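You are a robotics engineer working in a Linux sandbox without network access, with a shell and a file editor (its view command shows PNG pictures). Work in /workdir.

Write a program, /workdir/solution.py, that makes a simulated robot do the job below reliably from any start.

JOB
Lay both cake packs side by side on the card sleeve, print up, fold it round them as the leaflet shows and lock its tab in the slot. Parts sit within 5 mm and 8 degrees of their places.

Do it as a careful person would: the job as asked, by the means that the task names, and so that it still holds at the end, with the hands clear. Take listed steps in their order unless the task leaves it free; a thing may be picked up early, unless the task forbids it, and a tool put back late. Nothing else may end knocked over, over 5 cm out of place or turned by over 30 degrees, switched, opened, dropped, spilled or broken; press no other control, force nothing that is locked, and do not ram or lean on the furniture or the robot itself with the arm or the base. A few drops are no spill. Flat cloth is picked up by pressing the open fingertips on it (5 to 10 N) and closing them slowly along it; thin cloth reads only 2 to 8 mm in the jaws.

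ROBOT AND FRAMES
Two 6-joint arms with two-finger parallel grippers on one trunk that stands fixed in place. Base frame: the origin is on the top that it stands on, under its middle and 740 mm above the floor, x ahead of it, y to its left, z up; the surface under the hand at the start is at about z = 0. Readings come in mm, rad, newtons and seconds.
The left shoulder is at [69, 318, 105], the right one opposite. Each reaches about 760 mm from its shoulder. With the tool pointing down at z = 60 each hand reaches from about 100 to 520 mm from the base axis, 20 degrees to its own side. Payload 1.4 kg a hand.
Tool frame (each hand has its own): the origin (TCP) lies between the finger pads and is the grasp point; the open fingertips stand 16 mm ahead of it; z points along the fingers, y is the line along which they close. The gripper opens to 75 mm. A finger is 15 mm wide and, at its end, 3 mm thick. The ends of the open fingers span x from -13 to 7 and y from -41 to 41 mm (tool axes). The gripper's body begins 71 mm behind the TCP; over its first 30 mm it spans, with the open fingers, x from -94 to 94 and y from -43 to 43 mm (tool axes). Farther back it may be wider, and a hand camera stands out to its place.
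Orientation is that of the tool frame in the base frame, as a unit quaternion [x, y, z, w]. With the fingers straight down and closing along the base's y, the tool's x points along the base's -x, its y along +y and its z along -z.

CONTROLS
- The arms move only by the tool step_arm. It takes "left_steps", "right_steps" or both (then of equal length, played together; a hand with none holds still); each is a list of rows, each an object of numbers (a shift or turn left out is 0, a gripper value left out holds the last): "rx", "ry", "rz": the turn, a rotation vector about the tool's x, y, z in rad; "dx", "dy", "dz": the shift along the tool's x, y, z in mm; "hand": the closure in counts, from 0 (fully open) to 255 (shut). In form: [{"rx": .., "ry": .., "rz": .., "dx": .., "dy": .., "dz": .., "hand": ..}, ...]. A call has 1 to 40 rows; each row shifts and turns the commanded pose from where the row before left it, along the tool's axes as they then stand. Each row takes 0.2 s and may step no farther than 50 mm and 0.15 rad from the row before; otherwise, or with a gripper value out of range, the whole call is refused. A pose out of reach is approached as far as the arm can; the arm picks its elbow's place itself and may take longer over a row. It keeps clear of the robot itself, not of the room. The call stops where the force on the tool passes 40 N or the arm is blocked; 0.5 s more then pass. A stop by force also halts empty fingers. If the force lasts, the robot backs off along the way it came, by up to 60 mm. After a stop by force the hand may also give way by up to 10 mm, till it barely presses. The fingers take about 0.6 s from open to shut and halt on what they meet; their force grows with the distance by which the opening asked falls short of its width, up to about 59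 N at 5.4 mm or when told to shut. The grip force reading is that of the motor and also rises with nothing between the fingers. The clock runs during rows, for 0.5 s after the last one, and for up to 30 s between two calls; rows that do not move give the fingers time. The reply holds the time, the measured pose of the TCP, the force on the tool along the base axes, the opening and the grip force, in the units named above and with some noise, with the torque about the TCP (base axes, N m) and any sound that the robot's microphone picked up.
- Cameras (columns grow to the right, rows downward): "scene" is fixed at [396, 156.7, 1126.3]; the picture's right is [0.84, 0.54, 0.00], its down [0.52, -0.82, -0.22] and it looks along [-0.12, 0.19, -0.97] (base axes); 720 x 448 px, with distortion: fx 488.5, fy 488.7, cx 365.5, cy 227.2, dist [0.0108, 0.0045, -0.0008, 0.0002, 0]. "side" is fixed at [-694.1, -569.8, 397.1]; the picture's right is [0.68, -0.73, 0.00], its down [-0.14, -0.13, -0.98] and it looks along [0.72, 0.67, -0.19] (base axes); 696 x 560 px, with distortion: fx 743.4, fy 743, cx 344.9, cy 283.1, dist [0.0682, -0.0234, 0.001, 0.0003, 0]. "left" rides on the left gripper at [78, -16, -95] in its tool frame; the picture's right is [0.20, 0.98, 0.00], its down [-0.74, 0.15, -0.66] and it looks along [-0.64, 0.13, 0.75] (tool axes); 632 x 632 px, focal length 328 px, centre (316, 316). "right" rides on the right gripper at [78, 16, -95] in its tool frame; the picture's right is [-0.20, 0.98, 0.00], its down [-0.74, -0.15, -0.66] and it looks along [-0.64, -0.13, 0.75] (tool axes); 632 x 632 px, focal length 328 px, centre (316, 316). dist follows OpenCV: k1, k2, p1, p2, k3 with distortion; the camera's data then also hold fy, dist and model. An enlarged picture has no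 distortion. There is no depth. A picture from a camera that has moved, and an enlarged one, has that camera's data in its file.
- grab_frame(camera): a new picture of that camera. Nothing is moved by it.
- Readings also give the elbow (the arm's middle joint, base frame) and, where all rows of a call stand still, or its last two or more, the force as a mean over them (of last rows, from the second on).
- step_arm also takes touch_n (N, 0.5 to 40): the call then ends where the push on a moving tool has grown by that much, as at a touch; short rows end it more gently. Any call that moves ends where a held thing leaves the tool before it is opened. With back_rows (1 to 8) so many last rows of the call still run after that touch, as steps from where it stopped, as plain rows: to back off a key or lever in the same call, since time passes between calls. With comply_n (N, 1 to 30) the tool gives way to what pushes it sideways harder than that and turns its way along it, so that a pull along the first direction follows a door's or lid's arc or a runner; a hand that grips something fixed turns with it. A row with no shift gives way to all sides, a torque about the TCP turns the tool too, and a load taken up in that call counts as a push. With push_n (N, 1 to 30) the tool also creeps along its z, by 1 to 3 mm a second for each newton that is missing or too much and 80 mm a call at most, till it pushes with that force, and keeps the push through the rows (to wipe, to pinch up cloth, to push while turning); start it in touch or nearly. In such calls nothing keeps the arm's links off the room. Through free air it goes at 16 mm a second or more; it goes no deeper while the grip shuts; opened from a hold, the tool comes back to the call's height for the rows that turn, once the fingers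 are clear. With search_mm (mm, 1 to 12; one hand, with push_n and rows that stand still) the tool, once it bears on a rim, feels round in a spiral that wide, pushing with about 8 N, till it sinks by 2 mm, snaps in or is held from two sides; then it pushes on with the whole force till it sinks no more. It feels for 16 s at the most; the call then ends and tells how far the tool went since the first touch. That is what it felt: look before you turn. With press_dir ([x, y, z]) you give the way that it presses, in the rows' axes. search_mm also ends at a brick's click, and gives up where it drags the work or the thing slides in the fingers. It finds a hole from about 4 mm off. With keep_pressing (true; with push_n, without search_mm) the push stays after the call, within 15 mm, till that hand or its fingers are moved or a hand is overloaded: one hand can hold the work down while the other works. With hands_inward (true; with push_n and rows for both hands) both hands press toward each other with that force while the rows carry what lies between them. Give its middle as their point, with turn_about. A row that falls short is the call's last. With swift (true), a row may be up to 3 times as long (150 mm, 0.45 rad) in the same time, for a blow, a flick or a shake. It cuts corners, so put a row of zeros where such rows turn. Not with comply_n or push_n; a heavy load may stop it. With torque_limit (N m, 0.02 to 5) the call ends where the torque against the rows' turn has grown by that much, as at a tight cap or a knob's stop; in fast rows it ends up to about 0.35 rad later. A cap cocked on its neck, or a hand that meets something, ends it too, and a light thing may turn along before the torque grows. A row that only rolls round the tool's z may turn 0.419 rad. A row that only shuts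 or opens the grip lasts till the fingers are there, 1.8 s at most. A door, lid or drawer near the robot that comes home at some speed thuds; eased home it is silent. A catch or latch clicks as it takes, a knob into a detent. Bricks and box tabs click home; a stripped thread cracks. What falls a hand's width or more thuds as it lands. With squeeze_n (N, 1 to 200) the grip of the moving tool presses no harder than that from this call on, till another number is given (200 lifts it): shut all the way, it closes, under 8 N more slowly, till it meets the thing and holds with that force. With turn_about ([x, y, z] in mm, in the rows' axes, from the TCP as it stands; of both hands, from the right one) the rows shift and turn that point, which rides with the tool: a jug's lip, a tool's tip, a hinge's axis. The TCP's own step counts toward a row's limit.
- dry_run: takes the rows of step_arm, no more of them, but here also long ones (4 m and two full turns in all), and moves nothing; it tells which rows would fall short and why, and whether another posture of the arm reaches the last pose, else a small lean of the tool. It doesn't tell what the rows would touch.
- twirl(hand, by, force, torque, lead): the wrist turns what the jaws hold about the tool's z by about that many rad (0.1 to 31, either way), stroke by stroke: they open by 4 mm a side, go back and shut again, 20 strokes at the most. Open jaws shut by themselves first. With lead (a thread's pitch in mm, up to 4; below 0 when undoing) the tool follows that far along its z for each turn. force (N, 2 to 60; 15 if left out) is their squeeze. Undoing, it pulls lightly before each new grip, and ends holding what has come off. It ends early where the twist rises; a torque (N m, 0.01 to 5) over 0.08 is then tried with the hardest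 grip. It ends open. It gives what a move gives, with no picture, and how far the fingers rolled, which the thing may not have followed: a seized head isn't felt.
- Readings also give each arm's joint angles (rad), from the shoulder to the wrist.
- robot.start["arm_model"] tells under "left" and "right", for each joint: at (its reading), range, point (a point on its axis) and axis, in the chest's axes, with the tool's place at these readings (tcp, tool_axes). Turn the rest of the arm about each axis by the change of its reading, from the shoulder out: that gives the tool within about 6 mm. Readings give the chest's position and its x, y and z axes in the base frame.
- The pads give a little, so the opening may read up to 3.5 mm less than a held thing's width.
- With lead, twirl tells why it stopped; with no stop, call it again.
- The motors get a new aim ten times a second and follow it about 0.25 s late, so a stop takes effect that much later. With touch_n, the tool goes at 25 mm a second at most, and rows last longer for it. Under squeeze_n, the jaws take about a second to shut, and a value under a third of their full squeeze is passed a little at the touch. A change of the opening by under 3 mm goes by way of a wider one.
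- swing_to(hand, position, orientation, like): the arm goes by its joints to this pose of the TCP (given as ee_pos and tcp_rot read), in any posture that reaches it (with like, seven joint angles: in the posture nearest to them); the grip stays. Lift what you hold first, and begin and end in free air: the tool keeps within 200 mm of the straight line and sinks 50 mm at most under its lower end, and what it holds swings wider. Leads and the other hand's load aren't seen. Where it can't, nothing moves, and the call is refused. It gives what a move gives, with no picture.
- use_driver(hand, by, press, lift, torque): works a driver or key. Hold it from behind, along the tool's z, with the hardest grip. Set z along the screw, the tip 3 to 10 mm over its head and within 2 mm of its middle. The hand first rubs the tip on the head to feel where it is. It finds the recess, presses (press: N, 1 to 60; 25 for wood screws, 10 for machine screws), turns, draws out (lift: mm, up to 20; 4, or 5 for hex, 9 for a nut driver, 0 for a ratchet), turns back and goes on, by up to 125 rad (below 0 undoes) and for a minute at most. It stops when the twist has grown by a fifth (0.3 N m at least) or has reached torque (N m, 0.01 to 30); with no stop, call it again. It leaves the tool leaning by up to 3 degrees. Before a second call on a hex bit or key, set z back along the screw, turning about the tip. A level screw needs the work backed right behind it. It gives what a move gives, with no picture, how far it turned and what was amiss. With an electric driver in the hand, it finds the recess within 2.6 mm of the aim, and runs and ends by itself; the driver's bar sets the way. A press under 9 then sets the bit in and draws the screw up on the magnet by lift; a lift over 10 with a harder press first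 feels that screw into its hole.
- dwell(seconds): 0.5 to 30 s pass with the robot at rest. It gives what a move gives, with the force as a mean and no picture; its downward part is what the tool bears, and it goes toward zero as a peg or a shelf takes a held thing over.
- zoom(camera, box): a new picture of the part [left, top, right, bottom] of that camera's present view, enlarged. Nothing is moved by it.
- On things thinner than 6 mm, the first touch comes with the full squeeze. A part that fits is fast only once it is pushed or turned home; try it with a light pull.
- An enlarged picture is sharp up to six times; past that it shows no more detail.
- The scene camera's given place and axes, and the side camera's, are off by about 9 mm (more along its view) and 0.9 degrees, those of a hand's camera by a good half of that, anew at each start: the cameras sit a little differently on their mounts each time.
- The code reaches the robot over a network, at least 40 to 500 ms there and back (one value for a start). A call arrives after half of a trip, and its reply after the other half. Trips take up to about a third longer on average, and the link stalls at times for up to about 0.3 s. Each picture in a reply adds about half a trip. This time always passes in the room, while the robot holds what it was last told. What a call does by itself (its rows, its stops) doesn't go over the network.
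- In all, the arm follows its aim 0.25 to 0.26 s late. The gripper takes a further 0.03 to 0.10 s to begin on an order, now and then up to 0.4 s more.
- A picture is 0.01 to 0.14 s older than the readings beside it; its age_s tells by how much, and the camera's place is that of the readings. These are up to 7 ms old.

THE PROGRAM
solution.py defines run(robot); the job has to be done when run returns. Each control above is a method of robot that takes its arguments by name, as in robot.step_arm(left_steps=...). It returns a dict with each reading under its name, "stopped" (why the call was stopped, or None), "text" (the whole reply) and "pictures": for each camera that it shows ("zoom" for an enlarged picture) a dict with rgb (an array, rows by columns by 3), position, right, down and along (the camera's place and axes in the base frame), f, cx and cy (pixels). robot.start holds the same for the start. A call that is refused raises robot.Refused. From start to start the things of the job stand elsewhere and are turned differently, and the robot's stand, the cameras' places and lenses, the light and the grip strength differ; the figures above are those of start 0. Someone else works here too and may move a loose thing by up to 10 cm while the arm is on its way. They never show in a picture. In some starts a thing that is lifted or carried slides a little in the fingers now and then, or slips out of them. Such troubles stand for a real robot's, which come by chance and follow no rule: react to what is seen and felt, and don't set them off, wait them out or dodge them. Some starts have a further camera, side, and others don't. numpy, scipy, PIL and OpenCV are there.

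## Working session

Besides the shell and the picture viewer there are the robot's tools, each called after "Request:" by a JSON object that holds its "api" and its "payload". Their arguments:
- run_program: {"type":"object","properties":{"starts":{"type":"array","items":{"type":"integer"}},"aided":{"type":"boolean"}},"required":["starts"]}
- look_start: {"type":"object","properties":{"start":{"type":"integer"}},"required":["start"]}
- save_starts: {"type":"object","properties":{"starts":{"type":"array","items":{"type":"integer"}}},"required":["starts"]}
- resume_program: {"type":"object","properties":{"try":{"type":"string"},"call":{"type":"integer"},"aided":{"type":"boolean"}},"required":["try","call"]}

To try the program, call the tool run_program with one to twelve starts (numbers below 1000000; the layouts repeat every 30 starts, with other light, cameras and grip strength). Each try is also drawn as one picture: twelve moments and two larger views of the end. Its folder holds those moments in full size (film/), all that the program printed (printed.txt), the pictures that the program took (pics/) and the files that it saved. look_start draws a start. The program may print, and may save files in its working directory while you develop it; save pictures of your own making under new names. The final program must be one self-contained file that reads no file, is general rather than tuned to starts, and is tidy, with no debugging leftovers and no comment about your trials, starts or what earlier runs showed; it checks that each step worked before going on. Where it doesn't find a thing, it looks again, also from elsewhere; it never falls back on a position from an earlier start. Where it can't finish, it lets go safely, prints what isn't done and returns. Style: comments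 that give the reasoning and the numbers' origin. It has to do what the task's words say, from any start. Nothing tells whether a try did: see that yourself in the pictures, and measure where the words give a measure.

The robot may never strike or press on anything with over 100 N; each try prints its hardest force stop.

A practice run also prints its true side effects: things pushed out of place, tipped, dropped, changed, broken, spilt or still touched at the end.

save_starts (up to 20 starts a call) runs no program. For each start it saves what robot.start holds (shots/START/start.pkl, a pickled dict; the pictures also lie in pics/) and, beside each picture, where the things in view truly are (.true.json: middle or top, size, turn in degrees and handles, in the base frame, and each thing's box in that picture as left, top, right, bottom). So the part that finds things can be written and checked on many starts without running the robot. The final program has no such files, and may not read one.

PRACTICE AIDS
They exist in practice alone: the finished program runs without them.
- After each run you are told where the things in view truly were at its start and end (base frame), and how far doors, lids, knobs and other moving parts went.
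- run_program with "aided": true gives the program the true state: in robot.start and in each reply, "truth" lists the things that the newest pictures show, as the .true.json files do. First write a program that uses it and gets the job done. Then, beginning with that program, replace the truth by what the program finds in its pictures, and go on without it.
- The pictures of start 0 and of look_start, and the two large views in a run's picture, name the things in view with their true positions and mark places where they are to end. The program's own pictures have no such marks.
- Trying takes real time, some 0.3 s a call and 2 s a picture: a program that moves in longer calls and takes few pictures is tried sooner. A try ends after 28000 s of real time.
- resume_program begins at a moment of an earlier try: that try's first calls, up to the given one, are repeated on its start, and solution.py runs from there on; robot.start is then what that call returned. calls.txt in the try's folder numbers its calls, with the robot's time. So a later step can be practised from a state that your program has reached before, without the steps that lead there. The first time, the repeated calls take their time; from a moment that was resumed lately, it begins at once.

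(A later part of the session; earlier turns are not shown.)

```bash
cd /workdir; cat src/c_belief.py
```

```text
# -------------------------------------------------------------------- calibrating by sight

def fingertip(picture, near):
    """The top of the dark finger near this pixel, or None without a plain table behind it."""
    left, top = np.rint(near).astype(int) - 32
    patch = cv2.resize(picture.light[top:top + 64, left:left + 64], None, fx=4, fy=4,
                       interpolation=cv2.INTER_CUBIC)
    behind, finger = np.median(patch[:40]), np.percentile(patch[-60:], 10)
    if behind < 0.6 or finger > 0.55 * behind:
        return None
    rows, columns = np.nonzero(patch < (behind + finger) / 2)
    if rows.min() < 20:
        return None
    apex = np.array([columns[rows < rows.min() + 6].mean(), rows.min()]) / 4 - 0.4 + [left, top]
    around = apex + [[-8, -2], [0, -6], [8, -2]]
    plain = max(np.abs(picture.at(hue, around)).max() for hue in picture.hue) < 0.12
    return apex if plain and picture.at(picture.dark, apex + [0, 7]) else None


# That top is the corner of the finger's end next to the camera, in the tool's frame.
FINGERTIPS = np.array([[6.3, -39.0, 15.8], [6.3, 39.0, 15.8]])


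def first_hit(boxes, eye, points):
    """For rays from the eye through points: the first box met and its colour there, or -1."""
    local = inv(boxes)
    start = placed(local, eye[None])
    ray = placed(local, points) - start + 1e-9
    a, b = (BOX_HALF[:, None] - start) / ray, (-BOX_HALF[:, None] - start) / ray
    enter, leave = np.minimum(a, b), np.maximum(a, b).min(-1)
    face, enter = enter.argmax(-1), enter.max(-1)
    enter[(enter > leave) | (leave < 0)] = np.inf
    box = np.where(np.isfinite(enter.min(0)), enter.argmin(0), -1)
    # The card's cut edges are brown: its long sides, and its two ends where they face the eye.
    ends = np.array([start[0, 0, X] < 0, False, False, start[3, 0, X] > 0, False, False])
    face = np.choose(box.clip(0), face)
    cut = (BOX_COLOUR[box] == GREEN) & ((face == Y) | (face == X) & ends[box])
    return box, np.where(cut | (box < 0), -1, BOX_COLOUR[box])


def edge_points():
    """Rows along the boxes' edges, 4 mm apart: the box, a point and the point 1 mm on."""
    rows = []
    for box, along, a, b in grid(range(6), range(3), [-1, 1], [-1, 1]).astype(int):
        half = BOX_HALF[box]
        P = np.tile(np.roll([0.0, a, b], along) * half, (int(half[along] / 2), 1))
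        P[:, along] = np.linspace(-1, 1, len(P)) * (half[along] - 2.5)
        rows.append(np.c_[np.full(len(P), box), P, P + np.eye(3)[along]])
    return np.concatenate(rows)


EDGES = edge_points()


class Outline:
    """The points of the boxes' edges at which a camera sees their green or yellow end."""

    def __init__(self, picture, camera, boxes, things, blind):
        rows = EDGES[np.isin(BOX_THING[EDGES[:, 0].astype(int)], things)]
        self.box, eye = rows[:, 0].astype(int), camera[:3, 3]
        world = self.points(boxes, rows[:, 1:4])
        uv = picture.pixels(camera, world)
        normal = (picture.pixels(camera, self.points(boxes, rows[:, 4:])) - uv)[:, ::-1] * [1, -1]
        length = norm(normal, axis=-1)
        at = np.flatnonzero(picture.shows(uv, 8) & (length > 0.15) & ~picture.at(blind, uv))
        normal /= np.maximum(length, 1e-9)[:, None]

        def seen(pixels):
            """Whether the box and its colour show this far out from the edge."""
            size = norm(world[at] - eye, axis=-1, keepdims=True) / picture.focal[0]
            box, colour = first_hit(boxes, eye, world[at] + pixels * size * normal[at] @ camera[:3, :2].T)
            return box == self.box[at], colour == BOX_COLOUR[self.box[at]]

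        (box_in, colour_in), (box_out, colour_out) = seen(-0.3), seen(0.3)
        normal[at[colour_out]] *= -1
        at = at[(box_in | box_out) & (colour_in != colour_out)]
        for pixels in -4, -2, 1.5, 3:
            at = at[seen(pixels)[1] == (pixels < 0)]
        self.box, self.local, self.normal = self.box[at], rows[at, 1:4], normal[at]
        self.colour, self.thing = BOX_COLOUR[self.box], BOX_THING[self.box]

    def points(self, boxes, local):
        T = boxes[..., self.box, :3, :]
        return (T[..., :3] * local[:, None]).sum(-1) + T[..., 3]

    def pixels(self, picture, camera, boxes):
        return picture.pixels(camera, self.points(boxes, self.local))

    def measure(self, picture, uv, reach):
        """How far out (pixels) each edge really lies, nan if not found; and which are hidden."""
        steps = np.arange(-reach - 4, reach + 5)
        line = uv[:, None] + steps[:, None] * self.normal[:, None]

        def along(image):
            return map_coordinates(image, line[..., ::-1].transpose(2, 0, 1), order=1, mode='nearest')

        def runs(values, first, last):
            return np.mean([values[:, k:k + 2 * reach + 1] for k in range(first + 4, last + 5)], 0)

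        green = (self.colour == GREEN)[:, None]
        u, v = along(picture.hue[0]), along(picture.hue[1])
        hue = np.where(green, u * (v > -0.15), v * (u < 0.15))
        inside, outside = runs(hue, -3, -2), runs(hue, 2, 3)
        dark = picture.at(picture.dark, line, True)
        clear = runs(dark, -4, 4) == 0
        edge = (inside > np.where(green, 0.25, 0.15)) & (outside < 0.55 * inside) & clear
        steep = (runs(hue, -2, -1) - runs(hue, 1, 2)) * edge / (1 + (steps[4:-4] / reach) ** 2 / 2)
        best = steep.argmax(-1)
        tint = np.where(green, along(picture.tint[GREEN]), along(picture.tint[YELLOW]))
        tint = np.take_along_axis(tint, best[:, None] + np.arange(1, 8), -1)
        high, low = tint[:, :2].mean(-1, keepdims=True), tint[:, -2:].mean(-1, keepdims=True)
        # The share of the thing in the three middle pixels tells where between them it ends.
        share = np.clip((tint[:, 2:-2] - low) / np.maximum(high - low, 1e-3), -0.2, 1.2).sum(-1)
        found = (steep.max(-1) > 0.06) & ((high - low)[:, 0] > 0.02)
        return np.where(found, best - reach - 1.5 + share, np.nan), ~clear[:, reach]


class Belief:
    """One Kalman filter for the errors of arm and cameras and for the places of the things.

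    The hand camera measures things and fingertips in the same picture, so what it leaves
    open (a shift of the whole world) doesn't matter for handling them.
    """
    # The parts of the state and their spreads at first, after the errors stated for this robot.
    PARTS = dict(offsets=rad([2, 2, 2, 4.5, 4.5, 3]),       # of the joints' readings
                 sag=rad([0, 0.15, 0.3, 1.2, 1.2, 0]),      # of the joints, per N m of weight
                 gains=[0.004] * 6,
                 shift=[15] * 3,
                 mount=[4] * 3 + [rad(0.5)] * 3,
                 scene=[8, 8, 12] + [rad(0.7)] * 3,
                 things=[0] * 18,                           # six for each, from its anchor
                 folds=[0, 0, rad(1)],
                 wander=[1.5] * 3 + [rad(0.3)] * 3,         # of the hand; holds only near a posture
                 jitter=[0.2] * 3 + [rad(0.08)] * 3,        # new in each picture
                 swell=[0.3] * 2)                           # of green and yellow outlines, likewise
    SPREAD = np.concatenate(list(PARTS.values()))
    AT = {name: slice(end - len(part), end) for (name, part), end
          in zip(PARTS.items(), np.cumsum([len(part) for part in PARTS.values()]))}
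    FRESH = slice(AT['jitter'].start, None)
    SWELL = np.array([-0.45, -0.8])     # pixels: rounded, shaded edges show a little inside

    def __init__(self, side, middle):
        self.side = side
        self.x, self.P = np.zeros(len(self.SPREAD)), np.diag(self.SPREAD ** 2)
        self.x[self.AT['folds']] = FLAT_FOLDS
        self.anchors = np.array([np.eye(4)] * 3)
        self.held = None
        self.middle = middle    # a posture amid the work, round which the errors are laid out
        self.middle_load = self.weight_torques(middle)

    def weight_torques(self, q):
        """N m on the joints; the masses (kg) are estimates for an arm of this size."""
        frames = links(q, self.side)
        masses = [(1.47, [0, 0, 132]), (0.98, [122, 0, 30]), (0.87, [54, 0, 0]), (0.65, [-44, 0, -106])]
        middles = [placed(T, [at])[..., 0, :] for T, (_, at) in zip(frames, masses)]
        joints = [(T[..., :3, 3], T[..., :3, Y]) for T in frames[:3]]
        joints.append((placed(frames[2], [[74, 0, 0]])[..., 0, :], self.side * frames[2][..., :3, Z]))
        torques = np.zeros(q.shape)
        for j, (point, axis) in enumerate(joints):
            lever = sum(mass * (middle - point) for (mass, _), middle in zip(masses[j:], middles[j:]))
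            torques[..., j + 1] = (np.cross(lever, [0, 0, -9.81e-3]) * axis).sum(-1)
        return torques

    def errors(self, q, x):
        """What has to be added to the joints' readings, and the shift of the whole arm."""
        offsets = x[..., self.AT['offsets']]
        joints = (offsets + x[..., self.AT['sag']] * (self.weight_torques(q) - self.middle_load)
                  + x[..., self.AT['gains']] * (q - self.middle))
        moved = links(self.middle + offsets, self.side)[-1] - links(self.middle, self.side)[-1]
        return joints, shift(*np.moveaxis(x[..., self.AT['shift']] - moved[..., :3, 3], -1, 0))

    def tool(self, q, x=None):
        """The true pose of the tool at these readings of the joints."""
        x = self.x if x is None else x
        joints, moved = self.errors(q, x)
        return moved @ links(q + joints, self.side)[-1] @ pose(x[..., self.AT['wander']])

    def readings_for(self, tool):
        """What the joints read when the tool truly has this pose."""
        tool = inv(self.errors(self.middle, self.x)[1]) @ tool @ inv(pose(self.x[self.AT['wander']]))
        q = true = joints_for(tool, self.side)
        for _ in range(2):
            q = true - self.errors(np.nan_to_num(q), self.x)[0]
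        return q

    def things(self, x=None):
        """The poses of the sleeve and the two packs; that of a held pack in the tool's frame."""
        x = self.x if x is None else x
        return self.anchors @ pose(x[..., self.AT['things']].reshape(x.shape[:-1] + (3, 6)))

    def spots(self):
        return spot_of(self.things())

    def folds(self):
        return self.x[self.AT['folds']]

    def boxes(self, q, x=None):
        x = self.x if x is None else x
        things = self.things(x)
        if self.held:
            things[..., self.held, :, :] = self.tool(q, x) @ things[..., self.held, :, :]
        return np.concatenate([things[..., :1, :, :] @ panel_frames(x[..., self.AT['folds']]),
                               things[..., 1:, :, :] @ shift(z=PACK[Z] / 2)], -3)

    def camera(self, picture, x=None):
        x = self.x if x is None else x
        jitter = pose(x[..., self.AT['jitter']])
        if picture.mount is None:
            return picture.given @ pose(x[..., self.AT['scene']]) @ jitter
        return self.tool(picture.joints, x) @ jitter @ picture.mount @ pose(x[..., self.AT['mount']])

    def leave(self, distance):
        """The joints move this far (rad), so what held for the last posture fades."""
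        at, kept = self.AT['wander'], np.exp(-distance / 1.2)
        self.x[at] *= kept
        self.P[at] *= kept
        self.P[:, at] *= kept
        self.P[at, at] += (1 - kept ** 2) * np.diag(self.SPREAD[at] ** 2)

    def loosen(self, thing, mm, degrees):
        """Allow for a thing having slid and turned by about so much, with what lies on it."""
        things = self.things()
        slopes = np.zeros((len(self.x), 3))
        for other, T in enumerate(inv(things[thing]) @ things):
            riding = thing == 0 and other != self.held and (np.abs(T[:2, 3]) < [60, 30]).all()
            if other == thing or riding:
                at = self.AT['things'].start + 6 * other
                slopes[at:at + 2] = T[:2, :2].T @ [[1, 0, -T[Y, 3]], [0, 1, T[X, 3]]]
                slopes[at + 5, 2] = 1
        self.P += slopes @ np.diag([mm, mm, rad(degrees)]) ** 2 @ slopes.T

    def put(self, thing, T, spread=(0,) * 6):
        """Start a thing anew at this pose."""
        at = self.AT['things'].start + 6 * thing + np.arange(6)
        self.anchors[thing], self.x[at] = T, 0
        self.P[at] = self.P[:, at] = 0
        self.P[at, at] = np.square(spread)

    def bend(self, folds, degrees):
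        """Start the hinges anew at these angles."""
        at = self.AT['folds']
        self.x[at] = folds
        self.P[at] = self.P[:, at] = 0
        self.P[at, at] = np.eye(3) * rad(degrees) ** 2

    def pin_world(self):
        """Fix the world's shift and turn on the table, which the hand's camera would let drift."""
        at = [self.AT['offsets'].start, self.AT['shift'].start + X, self.AT['shift'].start + Y]
        self.P = self.P - self.P[:, at] @ np.linalg.solve(self.P[np.ix_(at, at)], self.P[at])
        self.P[at] = self.P[:, at] = 0

    def roots(self):
        """Independent steps of one standard deviation each, as rows."""
        scale = np.sqrt(np.diag(self.P)) + 1e-9
        values, vectors = np.linalg.eigh(self.P / scale / scale[:, None])
        return (vectors * np.sqrt(np.abs(values)) * scale[:, None]).T[values > 1e-9]

    def predict(self, picture, outline, x):
        return outline.pixels(picture, self.camera(picture, x), self.boxes(picture.joints, x))

    def rough_fit(self, picture, outline, roots):
        """The state that lays the outlines on their colours, wherever these lie."""
        uv = self.predict(picture, outline, self.x + np.r_[0 * roots[:1], 0.01 * roots])
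        basis, sizes, motions = np.linalg.svd((uv[1:] - uv[0]).reshape(len(roots), -1) / 0.01,
                                              full_matrices=False)
        count = int((sizes / np.sqrt(len(outline.box)) > 1.5).sum())
        if not count:
            return self.x
        steps = basis[:, :count].T @ roots
        depth = []
        for mask in picture.mask & ~picture.blind:
            mask = cv2.morphologyEx(mask.astype(np.uint8), cv2.MORPH_CLOSE, np.ones((7, 7)))
            depth.append(cv2.distanceTransform(mask, cv2.DIST_L2, 3)
                         - cv2.distanceTransform(1 - mask, cv2.DIST_L2, 3))
        some = slice(None, None, len(outline.box) // 120 + 1)
        green, normal = outline.colour[some] == GREEN, outline.normal[some]
        hidden = picture.dark | picture.blind

        def scorer(width):
            def level(at):
                value = np.where(green, picture.at(depth[GREEN], at), picture.at(depth[YELLOW], at))
                return np.tanh(value / width) * ~picture.at(hidden, at, True)

            def score(z):
                at = self.predict(picture, outline, self.x + z @ steps)[:, some]
                fit = 1.4 * level(at - normal * width) - level(at + normal * width)
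                return 40 * fit.mean(-1) - 0.5 * (z ** 2).sum(-1)
            return score

        wide = sizes[0] / np.sqrt(len(outline.box))
        z = search(scorer(np.clip(wide / 3, 4, 10)), np.zeros(count), 1.0, 30, 20 * min(count, 6))[0]
        near = np.minimum(6 * np.sqrt(len(outline.box)) / sizes[:count], 1)
        return self.x + search(scorer(4), z, near, 15, 48)[0] @ steps

    def fit(self, picture, things):
        """The state and covariance after this picture, and each thing's edges: found, expected."""
        roots, x = self.roots(), self.x

        def outline_at(x):
            return Outline(picture, self.camera(picture, x), self.boxes(picture.joints, x),
                           things, picture.blind)

        outline = outline_at(x)
        if len(outline.box) > 10:
            x = self.rough_fit(picture, outline, roots)
        z = np.linalg.lstsq(roots.T, x - self.x, rcond=None)[0]
        for reach in (9, 5, 3):
            outline = outline_at(x)
            uv = self.predict(picture, outline, x)
            out, hidden = outline.measure(picture, uv, reach)
            found = np.isfinite(out)
            seen = uv + np.nan_to_num(out)[:, None] * outline.normal
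            for _ in range(3):
                near = x + np.r_[0 * roots[:1], 1e-3 * roots]
                off = ((self.predict(picture, outline, near) - seen) * outline.normal).sum(-1)
                off += (near[:, self.AT['swell']] + self.SWELL)[:, outline.colour]
                slopes = (off[1:] - off[0]) / 1e-3
                # Edges are good to about 0.7 pixels; those much farther off are something else.
                weights = found / 0.7 ** 2 / (1 + (off[0] / (reach / 3)) ** 2) ** 2
                normal = np.eye(len(z)) + (slopes * weights) @ slopes.T
                z = np.linalg.solve(normal, (slopes * weights) @ (z @ slopes - off[0]))
                x = self.x + z @ roots
        good = found & (np.abs(off[0]) < 2.0)
        counts = [np.bincount(outline.thing[kept], minlength=3) for kept in (good, good | ~hidden)]
        return x, roots.T @ np.linalg.solve(normal, roots), *counts

    def choose_folds(self, picture, things, guesses):
        """Start the hinges anew at the guess that fits this picture best."""
        merits = []
        for guess in guesses:
            self.bend(guess, 8)
            _, _, found, expected = self.fit(picture, things)
            merits.append(2 * found.sum() - expected.sum())
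        merits[0] += 6      # a hinge that doesn't show is taken to be as expected
        self.bend(guesses[np.argmax(merits)], 8)

    def see_fingertips(self, picture):
        for tip in FINGERTIPS[:, None]:
            def pixel(x):
                return picture.pixels(picture.mount @ pose(x[..., self.AT['mount']]), tip)[..., 0, :]

            seen = fingertip(picture, pixel(self.x))
            if seen is not None:
                self.correct(pixel, seen, 1.2)

    def feel_tab_wall(self, q, width):
        """Take in that the tab wall springs against the outer fingertip."""
        def gap(x):
            hand = inv(self.boxes(q, x)[..., 3, :, :]) @ self.tool(q, x)
            return -placed(hand, grid([0], [-width / 2, width / 2], [TIP]))[..., Z].min(-1)[..., None]

        # The slanting finger touches with its corner, so its middle is 4 mm from the card's.
        self.correct(gap, 4.2, 1.5)

    def correct(self, function, value, spread):
        """A plain Kalman step for a function of the state; left out if it is beyond belief."""
        near = function(self.x + np.r_[[0 * self.x], 1e-4 * np.eye(len(self.x))])
        surprise, slopes = value - near[0], (near[1:] - near[0]).T / 1e-4
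        S = slopes @ self.P @ slopes.T + spread ** 2 * np.eye(len(surprise))
        if surprise @ np.linalg.solve(S, surprise) < 20:
            gain = self.P @ slopes.T @ inv(S)
            self.x, self.P = self.x + gain @ surprise, self.P - gain @ S @ gain.T

    def see(self, picture, things=(0, 1, 2)):
        """Take a picture in. Returns the things that it shows well, and those that it belies."""
        x, P, found, expected = self.fit(picture, things)
        for thing in things:
            if expected[thing] > 12 and found[thing] < 0.8 * expected[thing]:
                # It may have slid between the pads, or someone may have moved it by up to 10 cm.
                # Believe that if it fits far better.
                before = self.P.copy()
                if thing == self.held:
                    at = self.AT['things'].start + 6 * thing + np.arange(6)
                    self.P[at, at] += np.square([12, 0, 12, 0, 0.2, 0])
                else:
                    self.loosen(thing, 50, 20)
                moved = self.fit(picture, things)
                if (moved[2][thing] > max(1.25 * found[thing], 0.7 * moved[3][thing], 20)
                        and moved[2].sum() > found.sum() + 8):
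                    x, P, found, expected = moved
                else:
                    self.P = before
        shown = {t for t in things if found[t] > max(0.6 * expected[t], 15)}
        belied = {t for t in things if expected[t] > 25 and found[t] < 0.45 * expected[t]}
        if shown and belied:
            return self.see(picture, [t for t in things if t not in belied])[0], belied
        if shown:
            self.x, self.P = x, P
            self.x[self.FRESH] = self.P[self.FRESH] = self.P[:, self.FRESH] = 0
            self.P[self.FRESH, self.FRESH] = np.diag(self.SPREAD[self.FRESH] ** 2)
        return shown, belied
```

```bash
cd /workdir; cat src/e_motion.py src/f_cell.py
```

```text
# ---------------------------------------------------------------------------- moving the arm

def pose_read(reply, name):
    T = shift(*reply[name + '_ee_pos'])
    T[:3, :3] = Rotation.from_quat(reply[name + '_tcp_rot']).as_matrix()
    return T


ARM_NAMES = {1: 'left', -1: 'right'}


class Arm:
    """Drives one arm so that its joints come to read what is asked for.

    Friction leaves each joint short of its command, and weight pulls it down. Both are
    learnt from the moves through free air and added to the commands.
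    """

    def __init__(self, robot, side, weight_torques):
        self.robot, self.side, self.name = robot, side, ARM_NAMES[side]
        self.weight_torques = weight_torques
        self.clicked = False
        self.take(robot.start)
        self.aim = links(self.q, side)[-1]          # the commanded pose that rows start from
        self.goal, self.heading, self.trim = self.q, np.zeros(6), np.zeros(6)
        # The sums of a ridge regression for each joint, on heading, weight and a constant.
        self.squares, self.products = np.array([np.diag([0.2, 1.0, 0.5])] * 6), np.zeros((6, 3))

    def take(self, reply):
        self.q = joints_for(pose_read(reply, self.name), self.side)
        self.width, self.angles = reply[self.name + '_grip_width'], reply[self.name + '_joint angles']
        self.clicked |= 'click' in reply['text']

    def causes(self):
        return np.stack([self.heading, self.weight_torques(self.goal), np.ones(6)], -1)

    def lead(self):
        """How far the command has to be ahead of the goal."""
        return (np.linalg.solve(self.squares, self.products[..., None])[..., 0] * self.causes()).sum(-1)

    def learn(self):
        causes, lag = self.causes(), joints_for(self.aim, self.side) - self.q
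        if np.abs(lag).max() < 0.1:
            self.squares = self.squares + causes[:, :, None] * causes[:, None]
            self.products = self.products + causes * lag[:, None]

    def head_for(self, q, change, least, force=(0, 0, 0)):
        """The rows that take the command on to this goal."""
        self.heading = np.where(np.abs(change) > least, np.sign(change), self.heading)
        self.goal, rows = q, []
        command = links(q + self.lead() + self.trim + bearing(q, self.side, force), self.side)[-1]
        for T in straight(self.aim, command, 45, 0.14):
            step = vector_of(inv(self.aim) @ T).tolist()
            rows.append(dict(zip(('dx', 'dy', 'dz', 'rx', 'ry', 'rz'), step)))
            self.aim = T
        return rows

    def restate(self):
        """Give the command anew, in full: a row that is cut short leaves it somewhere else."""
        with suppress(self.robot.Refused):
            self.take(self.robot.swing_to(
                hand=self.name, position=self.aim[:3, 3].tolist(), like=self.angles,
                orientation=Rotation.from_matrix(self.aim[:3, :3]).as_quat().tolist()))

    def send(self, rows, **options):
        for first in range(0, len(rows), 40):
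            reply = self.robot.step_arm(**{self.name + '_steps': rows[first:first + 40]}, **options)
            self.take(reply)
            short = [line for line in reply['text'].splitlines() if 'out of reach' in line]
            if reply['stopped'] or short:
                self.goal, self.trim = self.q, np.zeros(6)
                self.aim = links(self.q + self.lead(), self.side)[-1]
                self.restate()
                raise Setback(reply['stopped'] or short[0])

    @staticmethod
    def closure(width):
        return int(np.clip(round(255 * (1 - width / OPEN)), 0, 255))

    def follow(self, path, width=None, force=(0, 0, 0), **options):
        """Go through these postures, one to a row, with these openings and pushing so hard."""
        if not (slack(path) > -0.05).all():
            raise Setback('the hand cannot reach that far')
        rows = []
        for q, opening, push in zip(path, np.broadcast_to(width, len(path)),
                                    np.broadcast_to(force, (len(path), 3))):
            hand = {} if opening is None else {'hand': self.closure(opening)}
            rows += [{**row, **hand} for row in self.head_for(q, q - self.goal, 4e-4, push)]
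        self.send(rows, **options)

    def grip(self, width, squeeze=200):
        self.send([{'hand': self.closure(width)}, {}], squeeze_n=squeeze)

    def miss(self):
        """How far (mm) the fingertips are from their goal."""
        tips = placed(links(np.array([self.q, self.goal]), self.side)[-1], FINGERTIPS)
        return norm(tips[0] - tips[1], axis=-1).max()

    def settle(self, within=1.2):
        """Trim the command till the hand is there. Only for a hand that touches nothing."""
        first, trim = self.miss(), self.trim
        for _ in range(3):
            miss, error = self.miss(), self.goal - self.q
            if miss < within:
                break
            self.trim = self.trim + 0.9 * error
            self.send(self.head_for(self.goal, error, 3e-3))
            if self.miss() > max(0.8 * miss, 8):
                break
        # A hand that comes no nearer is touching something after all, and must not press on.
        if self.miss() > max(0.7 * first, 3):
            self.trim = trim
            self.send(self.head_for(self.goal, error, 3e-3))
            if self.miss() > 8:
                raise Setback('the hand is held back')


# ---------------------------------------------------------------------- looking and moving

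SLEEVE, PACKS = 0, (1, 2)
NAMES = 'the sleeve', 'a pack', 'a pack'
# Small turns of the hand about its fingertips (rotation vectors, in degrees).
EASINGS = grid(*[np.arange(-9, 10, 1.5)] * 3)
EASINGS = EASINGS[norm(EASINGS, axis=-1) < 10]


class Cell:
    """The robot with what it knows: how it looks at things and gets from place to place."""

    def __init__(self, robot):
        self.robot = robot
        scene = self.scene_picture(robot.start['pictures']['scene'])
        self.leaflet, share = find_leaflet(scene, scene.given)
        if share < 0.3:
            raise Setback('the leaflet is not to be seen')
        # The arm on whose side most of the green and yellow lies does the job.
        cells = on_table(grid(np.arange(-400, 700, 6), np.arange(-800, 800, 6)))
        coloured = scene.mask.any(0) & ~leaflet_blot(scene, scene.given, self.leaflet)
        cells = cells[scene.at(coloured, scene.pixels(scene.given, cells))]
        if not len(cells):
            raise Setback('nothing lies on the table')
        self.standing = np.median(cells[:, :2], 0)
        side = 1 if self.standing[Y] > 0 else -1
        self.idle = joints_for(pose_read(robot.start, ARM_NAMES[-side]), -side)
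        azimuth = np.arctan2(*(self.standing - arm_base(side))[::-1])
        self.belief = Belief(side, np.array([-side * azimuth, 0.5, 1.7, 0.8, np.pi / 2, 0]))
        self.arm = Arm(robot, side, self.belief.weight_torques)
        self.lens = Picture(robot.start['pictures'][self.arm.name])
        self.mount = inv(pose_read(robot.start, self.arm.name)) @ self.lens.given
        self.scenes, self.lost, self.margin = [scene], {SLEEVE, *PACKS}, 40
        self.guesses = []       # the hinge angles that the card may have, till it is seen again
        self.doubted = set()    # the things that a picture has belied since they last showed
        self.measure_room()

    @staticmethod
    def scene_picture(data):
        picture = Picture(data)
        picture.mount, picture.joints = None, None
        return picture.sort_colours(picture.given, on_table(grid(range(-200, 300, 12), range(-300, 300, 12))))

    def measure_room(self):
        """Find leaflet and table anew, with the scene camera's pose as it is now known."""
        camera = self.belief.camera(self.scenes[0])
        self.leaflet = max((find_leaflet(picture, camera, self.leaflet) for picture in self.scenes[:3]),
                           key=lambda found: found[1])[0]
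        # Packs and sleeve can fence off a part of the table, so it is sought beyond the packs too.
        beside = [placed(self.belief.things()[pack], on_table(grid([-65, 65], [-58, 58])))[:, :2]
                  for pack in set(PACKS) - self.lost]
        table = Table(self.scenes[:3], camera, self.leaflet, np.vstack([self.standing, *beside]))
        self.room = Room(self.belief, self.leaflet, table, self.idle)

    # ---- moving

    def tool(self):
        return self.belief.tool(self.arm.q)

    def boxes(self, things):
        boxes = zip(self.belief.boxes(self.arm.q), BOX_HALF, BOX_THING)
        return [(T, half) for T, half, thing in boxes if thing in things]

    def obstacles(self):
        maybe = [box for folds in self.guesses
                 for box in zip(self.belief.things()[SLEEVE] @ panel_frames(folds)[2:], BOX_HALF[2:])]
        # A lost pack may stand anywhere on the table.
        table = shift(z=PACK[Z] * bool(self.lost & set(PACKS))) @ TABLE_BOX[0], TABLE_BOX[1]
        return [table] + maybe + self.boxes({SLEEVE, *PACKS} - self.lost - {self.belief.held})

    def load(self):
        return self.belief.things()[self.belief.held] if self.belief.held else None

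    def travel(self, q, width=None):
        """Go round all obstacles to this posture, and take up this opening on the way."""
        arm = self.arm
        path = self.room.route(arm.goal, q, self.margin, arm.width if width is None else width,
                               self.obstacles(), self.load())
        self.belief.leave(norm(q - arm.goal))
        arm.trim = np.zeros(6)
        arm.follow(path, width)
        if arm.miss() > 3.5:
            arm.restate()
        arm.learn()
        if arm.miss() > 25:
            raise Setback('the hand did not get there')

    def postures(self, tools):
        """The postures for these poses. Where a joint nears its end, the hand turns a little."""
        # The wrist is often nearly straight. A degree at the fingertips then spares it up to five.
        postures = self.belief.readings_for(np.asarray(tools))
        turns = shift(z=TIP) @ pose(np.c_[0 * EASINGS, rad(EASINGS)]) @ shift(z=-TIP)
        for i in np.flatnonzero(slack(postures) < 0.03):
            q = self.belief.readings_for(tools[i] @ turns)
            postures[i] = q[np.argmax(np.minimum(slack(q), 0.04) - norm(EASINGS, axis=-1) / 250)]
        return postures

    def travel_to(self, tool, width=None):
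        q = self.postures([tool])[0]
        if not slack(q) > 0:
            raise Setback('the hand cannot reach that far')
        self.travel(q, width)

    def glide(self, tools, width=None, **options):
        start = self.arm.goal
        self.arm.follow(self.postures(tools), width, **options)
        self.belief.leave(norm(self.arm.goal - start))

    def go(self, tool, step=12.0, width=None, **options):
        """Go straight to this pose."""
        self.glide(straight(self.belief.tool(self.arm.goal), tool, step, 0.008 * step), width, **options)

    def rise(self, mm, step=12.0, width=None):
        self.go(shift(z=mm) @ self.belief.tool(self.arm.goal), step, width)

    def press(self, tool, newtons):
        """Bear down on what lies at about this pose. Returns the pose at which the hand rests."""
        self.go(shift(z=5) @ tool)
        self.arm.settle(1.5)
        self.glide(shift(z=[2, 0, 0, 0]) @ tool, force=np.outer([0, 0, 0.5, 1], DOWN * newtons))
        # Asking for the pose that it has come to relaxes the wrist, so both fingers bear alike.
        self.glide([self.tool()], force=DOWN * newtons)
        return self.tool()

    # ---- looking

    def hand_picture(self):
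        reply = self.robot.grab_frame(camera=self.arm.name)
        self.arm.clicked |= 'click' in reply['text']
        picture = Picture(reply['pictures'][self.arm.name])
        picture.mount = self.mount
        picture.joints = joints_for(picture.given @ inv(self.mount), self.arm.side)
        camera = self.belief.camera(picture)
        cells = camera[:2, 3] + grid(range(-400, 400, 12), range(-400, 400, 12))
        picture.sort_colours(camera, on_table(cells[self.room.table.inside(cells).min(-1) > 20]))
        mount = self.mount @ pose(self.belief.x[Belief.AT['mount']])
        picture.blind = (leaflet_blot(picture, camera, self.leaflet)
                         | gripper_blot(picture, mount, self.arm.width))
        return picture

    def glance(self, things=(SLEEVE, *PACKS)):
        """Look from where the hand is. Returns the things that showed well."""
        picture = self.hand_picture()
        if self.arm.width > OPEN - 1:
            self.belief.see_fingertips(picture)
        things = [thing for thing in things if thing not in self.lost]
        if self.guesses:
            self.belief.choose_folds(picture, things, self.guesses)
        shown, self.belied = self.belief.see(picture, things)
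        self.doubted = (self.doubted - shown) | self.belied
        if SLEEVE in shown:
            self.guesses = []
        return shown

    def viewpoint(self, points, unlike=()):
        """A nearby posture from which the hand's camera sees these points, other than `unlike`."""
        room, lens, middle = self.room, self.lens, points.mean(0)
        lens.light = lens.rgb[..., 0]
        hidden = gripper_blot(lens, self.mount, OPEN)
        boxes = self.obstacles()

        def score(q):
            camera = room.frames(q)[-1] @ self.mount
            uv = lens.pixels(camera, points)
            ray = camera[:, :3, 3] - middle
            distance = norm(ray, axis=-1)
            sight = middle + ray[:, None] * np.array([[0.25], [0.5], [0.75]])
            merit = (16 * (lens.shows(uv, 25) & ~lens.at(hidden, uv)).mean(-1)
                     + 2 * (ray * -camera[:, :3, Z]).sum(-1) / distance
                     + 5 * np.minimum(ray[:, Z] / distance, 0.75) - distance / 120
                     - 5 * (leaflet_distance(sight, self.leaflet).min(-1) < 30)
                     - 0.7 * norm(q - self.arm.goal, axis=-1)
                     - np.maximum(max(self.margin + 5, 28) - room.clearance(q, OPEN, boxes), 0) / 3)
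            for before in unlike:
                merit += 2.5 * np.minimum(norm((q - before)[:, 3:], axis=-1), 1.2)
            return merit
        return search(score, self.arm.goal, 0.5, 60, 80)[0]

    def outline(self, things):
        return np.concatenate([placed(T, CORNERS * half) for T, half in self.boxes(things)])

    def look(self, things):
        """Measure these things and those in doubt; any that are not there are searched for."""
        tried, wanted = [], set(things) | self.doubted
        for _ in range(5):
            self.find()
            self.travel(self.viewpoint(self.outline(wanted), tried), OPEN)
            tried.append(self.arm.goal)
            wanted -= self.glance()
            if len(tried) > 1:
                self.lost |= wanted & self.belied
            wanted |= self.doubted
            if not wanted:
                return
        raise Setback(f'{NAMES[min(wanted)]} cannot be made out')

    def hover(self, tool, width, thing):
        """Go to this pose over a thing. Returns whether everything still lies where it did."""
        def unmoved():
            change = self.belief.spots() - before
            return np.hypot(norm(change[:, :2], axis=-1), 80 * wrapped(change[:, 2])).max() < 10

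        before = self.belief.spots()
        self.travel_to(tool, width)
        # The last look comes this late, because someone may have moved things meanwhile.
        if thing not in self.glance() or self.doubted:
            self.rise(40)
            self.look([thing])
            if not unmoved():
                return False
            self.travel_to(tool, width)
            self.glance()
        return unmoved()

    def step_aside(self, points):
        """Lift the arm out of the scene camera's view of these points."""
        scene, boxes = self.scenes[0], self.obstacles()
        spots = scene.pixels(scene.given, points)

        def score(q):
            P = self.room.balls(q, OPEN)[0]
            apart = norm(scene.pixels(scene.given, P[:, :15, None]) - spots, axis=-1).min(1)
            return (np.minimum(apart, 70).mean(-1) / 8 - 0.5 * norm(q - self.arm.goal, axis=-1)
                    - np.maximum(130 - P[..., Z].min(-1), 0) / 10
                    - np.maximum(self.margin + 25 - self.room.clearance(q, OPEN, boxes), 0) / 2)
        self.travel(search(score, self.arm.goal, 0.6, 30, 64)[0], OPEN)

    def pick_out(self, picture, camera):
        """Search a picture for the lost things. Returns hints at those still lost."""
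        ignored = softened(leaflet_blot(picture, camera, self.leaflet)) > 0.05
        hints = []
        for thing in sorted(self.lost):
            if thing == SLEEVE and self.guesses:
                continue
            if thing == SLEEVE:
                middle, share = find_oblong(picture, camera, GREEN, [np.ptp(SLEEVE_ENDS), CARD_WIDTH, CARD], ignored)
                ends = spot_of(flat(middle) @ turn(Z, np.array([0, np.pi])) @ shift(-SLEEVE_MIDDLE))
                slots = [slot_showing(picture, camera, end) for end in ends]
                spot, found = ends[np.argmax(slots)], share > 0.6 and abs(slots[0] - slots[1]) > 0.05
            else:
                for other in set(PACKS) - self.lost:
                    ignored = ignored | (softened(picture.blot(camera, self.outline([other]))) > 0.1)
                spot, share = find_oblong(picture, camera, YELLOW, PACK, ignored)
                found = share > 0.55
            if found:
                self.lost.remove(thing)
                self.belief.put(thing, flat(spot), [25, 25, 0, 0, 0, 0.12])
                self.belief.see(picture, [thing])
            elif share > 0.1:
                hints.append(spot)
        if self.lost == {SLEEVE} and self.guesses:
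            # A creased sleeve is no plain oblong, but it lies under the packs.
            first, second = self.belief.spots()[1:]
            under = flat(np.r_[(first + second)[:2] / 2, first[2]]) @ turn(Z, rad([-90, 90]))
            ways = under @ shift(-PACK_PLACES.mean())
            tails = picture.pixels(camera, placed(ways, grid([75, 100, 125], [-20, 20], [20, 70])))
            self.belief.put(SLEEVE, ways[picture.at(picture.mask[GREEN], tails).mean(-1).argmax()],
                            [6, 6, 0, 0, 0, 0.06])
            self.lost.clear()
        return hints

    def find(self):
        """Find the lost things: with the scene camera and the arm aside, or with the hand's."""
        hiding, tried, hints = [], [], []
        unseen = on_table(self.room.base + grid(range(-540, 600, 60), range(-540, 600, 60)))
        unseen = unseen[(self.room.table.inside(unseen).min(-1) > 0)
                        & (leaflet_distance(unseen, self.leaflet) > 30)]
        for attempt in range(10):
            if not self.lost:
                return
            if attempt in (0, 2, 6) or not len(unseen):
                hiding.append(self.room.balls(self.arm.q, OPEN)[0][:15])
                self.step_aside(np.concatenate(hiding + [on_table(np.tile(self.standing, (15, 1)))]))
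                picture = self.scene_picture(self.robot.grab_frame(camera='scene')['pictures']['scene'])
                picture.joints = self.arm.q
                picture.blind = leaflet_blot(picture, self.belief.camera(picture), self.leaflet)
                self.scenes.append(picture)
                if len(self.scenes) == 2:
                    self.measure_room()
            else:
                # Glare can wash a pack out altogether, so the table is also searched without a hint.
                spot = unseen[norm(unseen[:, :2] - self.standing, axis=-1).argmin()]
                spot = hints[0] if hints and attempt % 2 else spot
                round_it = placed(flat(spot), on_table(grid([-150, 50, 250], [-80, 80])))
                self.travel(self.viewpoint(round_it, tried), OPEN)
                tried.append(self.arm.goal)
                picture = self.hand_picture()
                uv = picture.pixels(self.belief.camera(picture), unseen)
                shown = picture.shows(uv, 60) & ~picture.at(picture.blind, uv)
                unseen = unseen[~shown & (norm(unseen[:, :2] - spot[:2], axis=-1) > 90)]
            hints = self.pick_out(picture, self.belief.camera(picture)) or hints
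        if self.lost:
            raise Setback(f'{NAMES[min(self.lost)]} is not to be found')

    def survey(self):
        """Find everything, and calibrate the arm on views with the wrist in different postures."""
        self.find()
        tried = []
        for things in ((SLEEVE, *PACKS), (SLEEVE,), PACKS, (SLEEVE,)):
            self.travel(self.viewpoint(self.outline(things), tried), OPEN)
            tried.append(self.arm.goal)
            self.glance()
        self.belief.pin_world()
        self.measure_room()
        self.margin = 14
```

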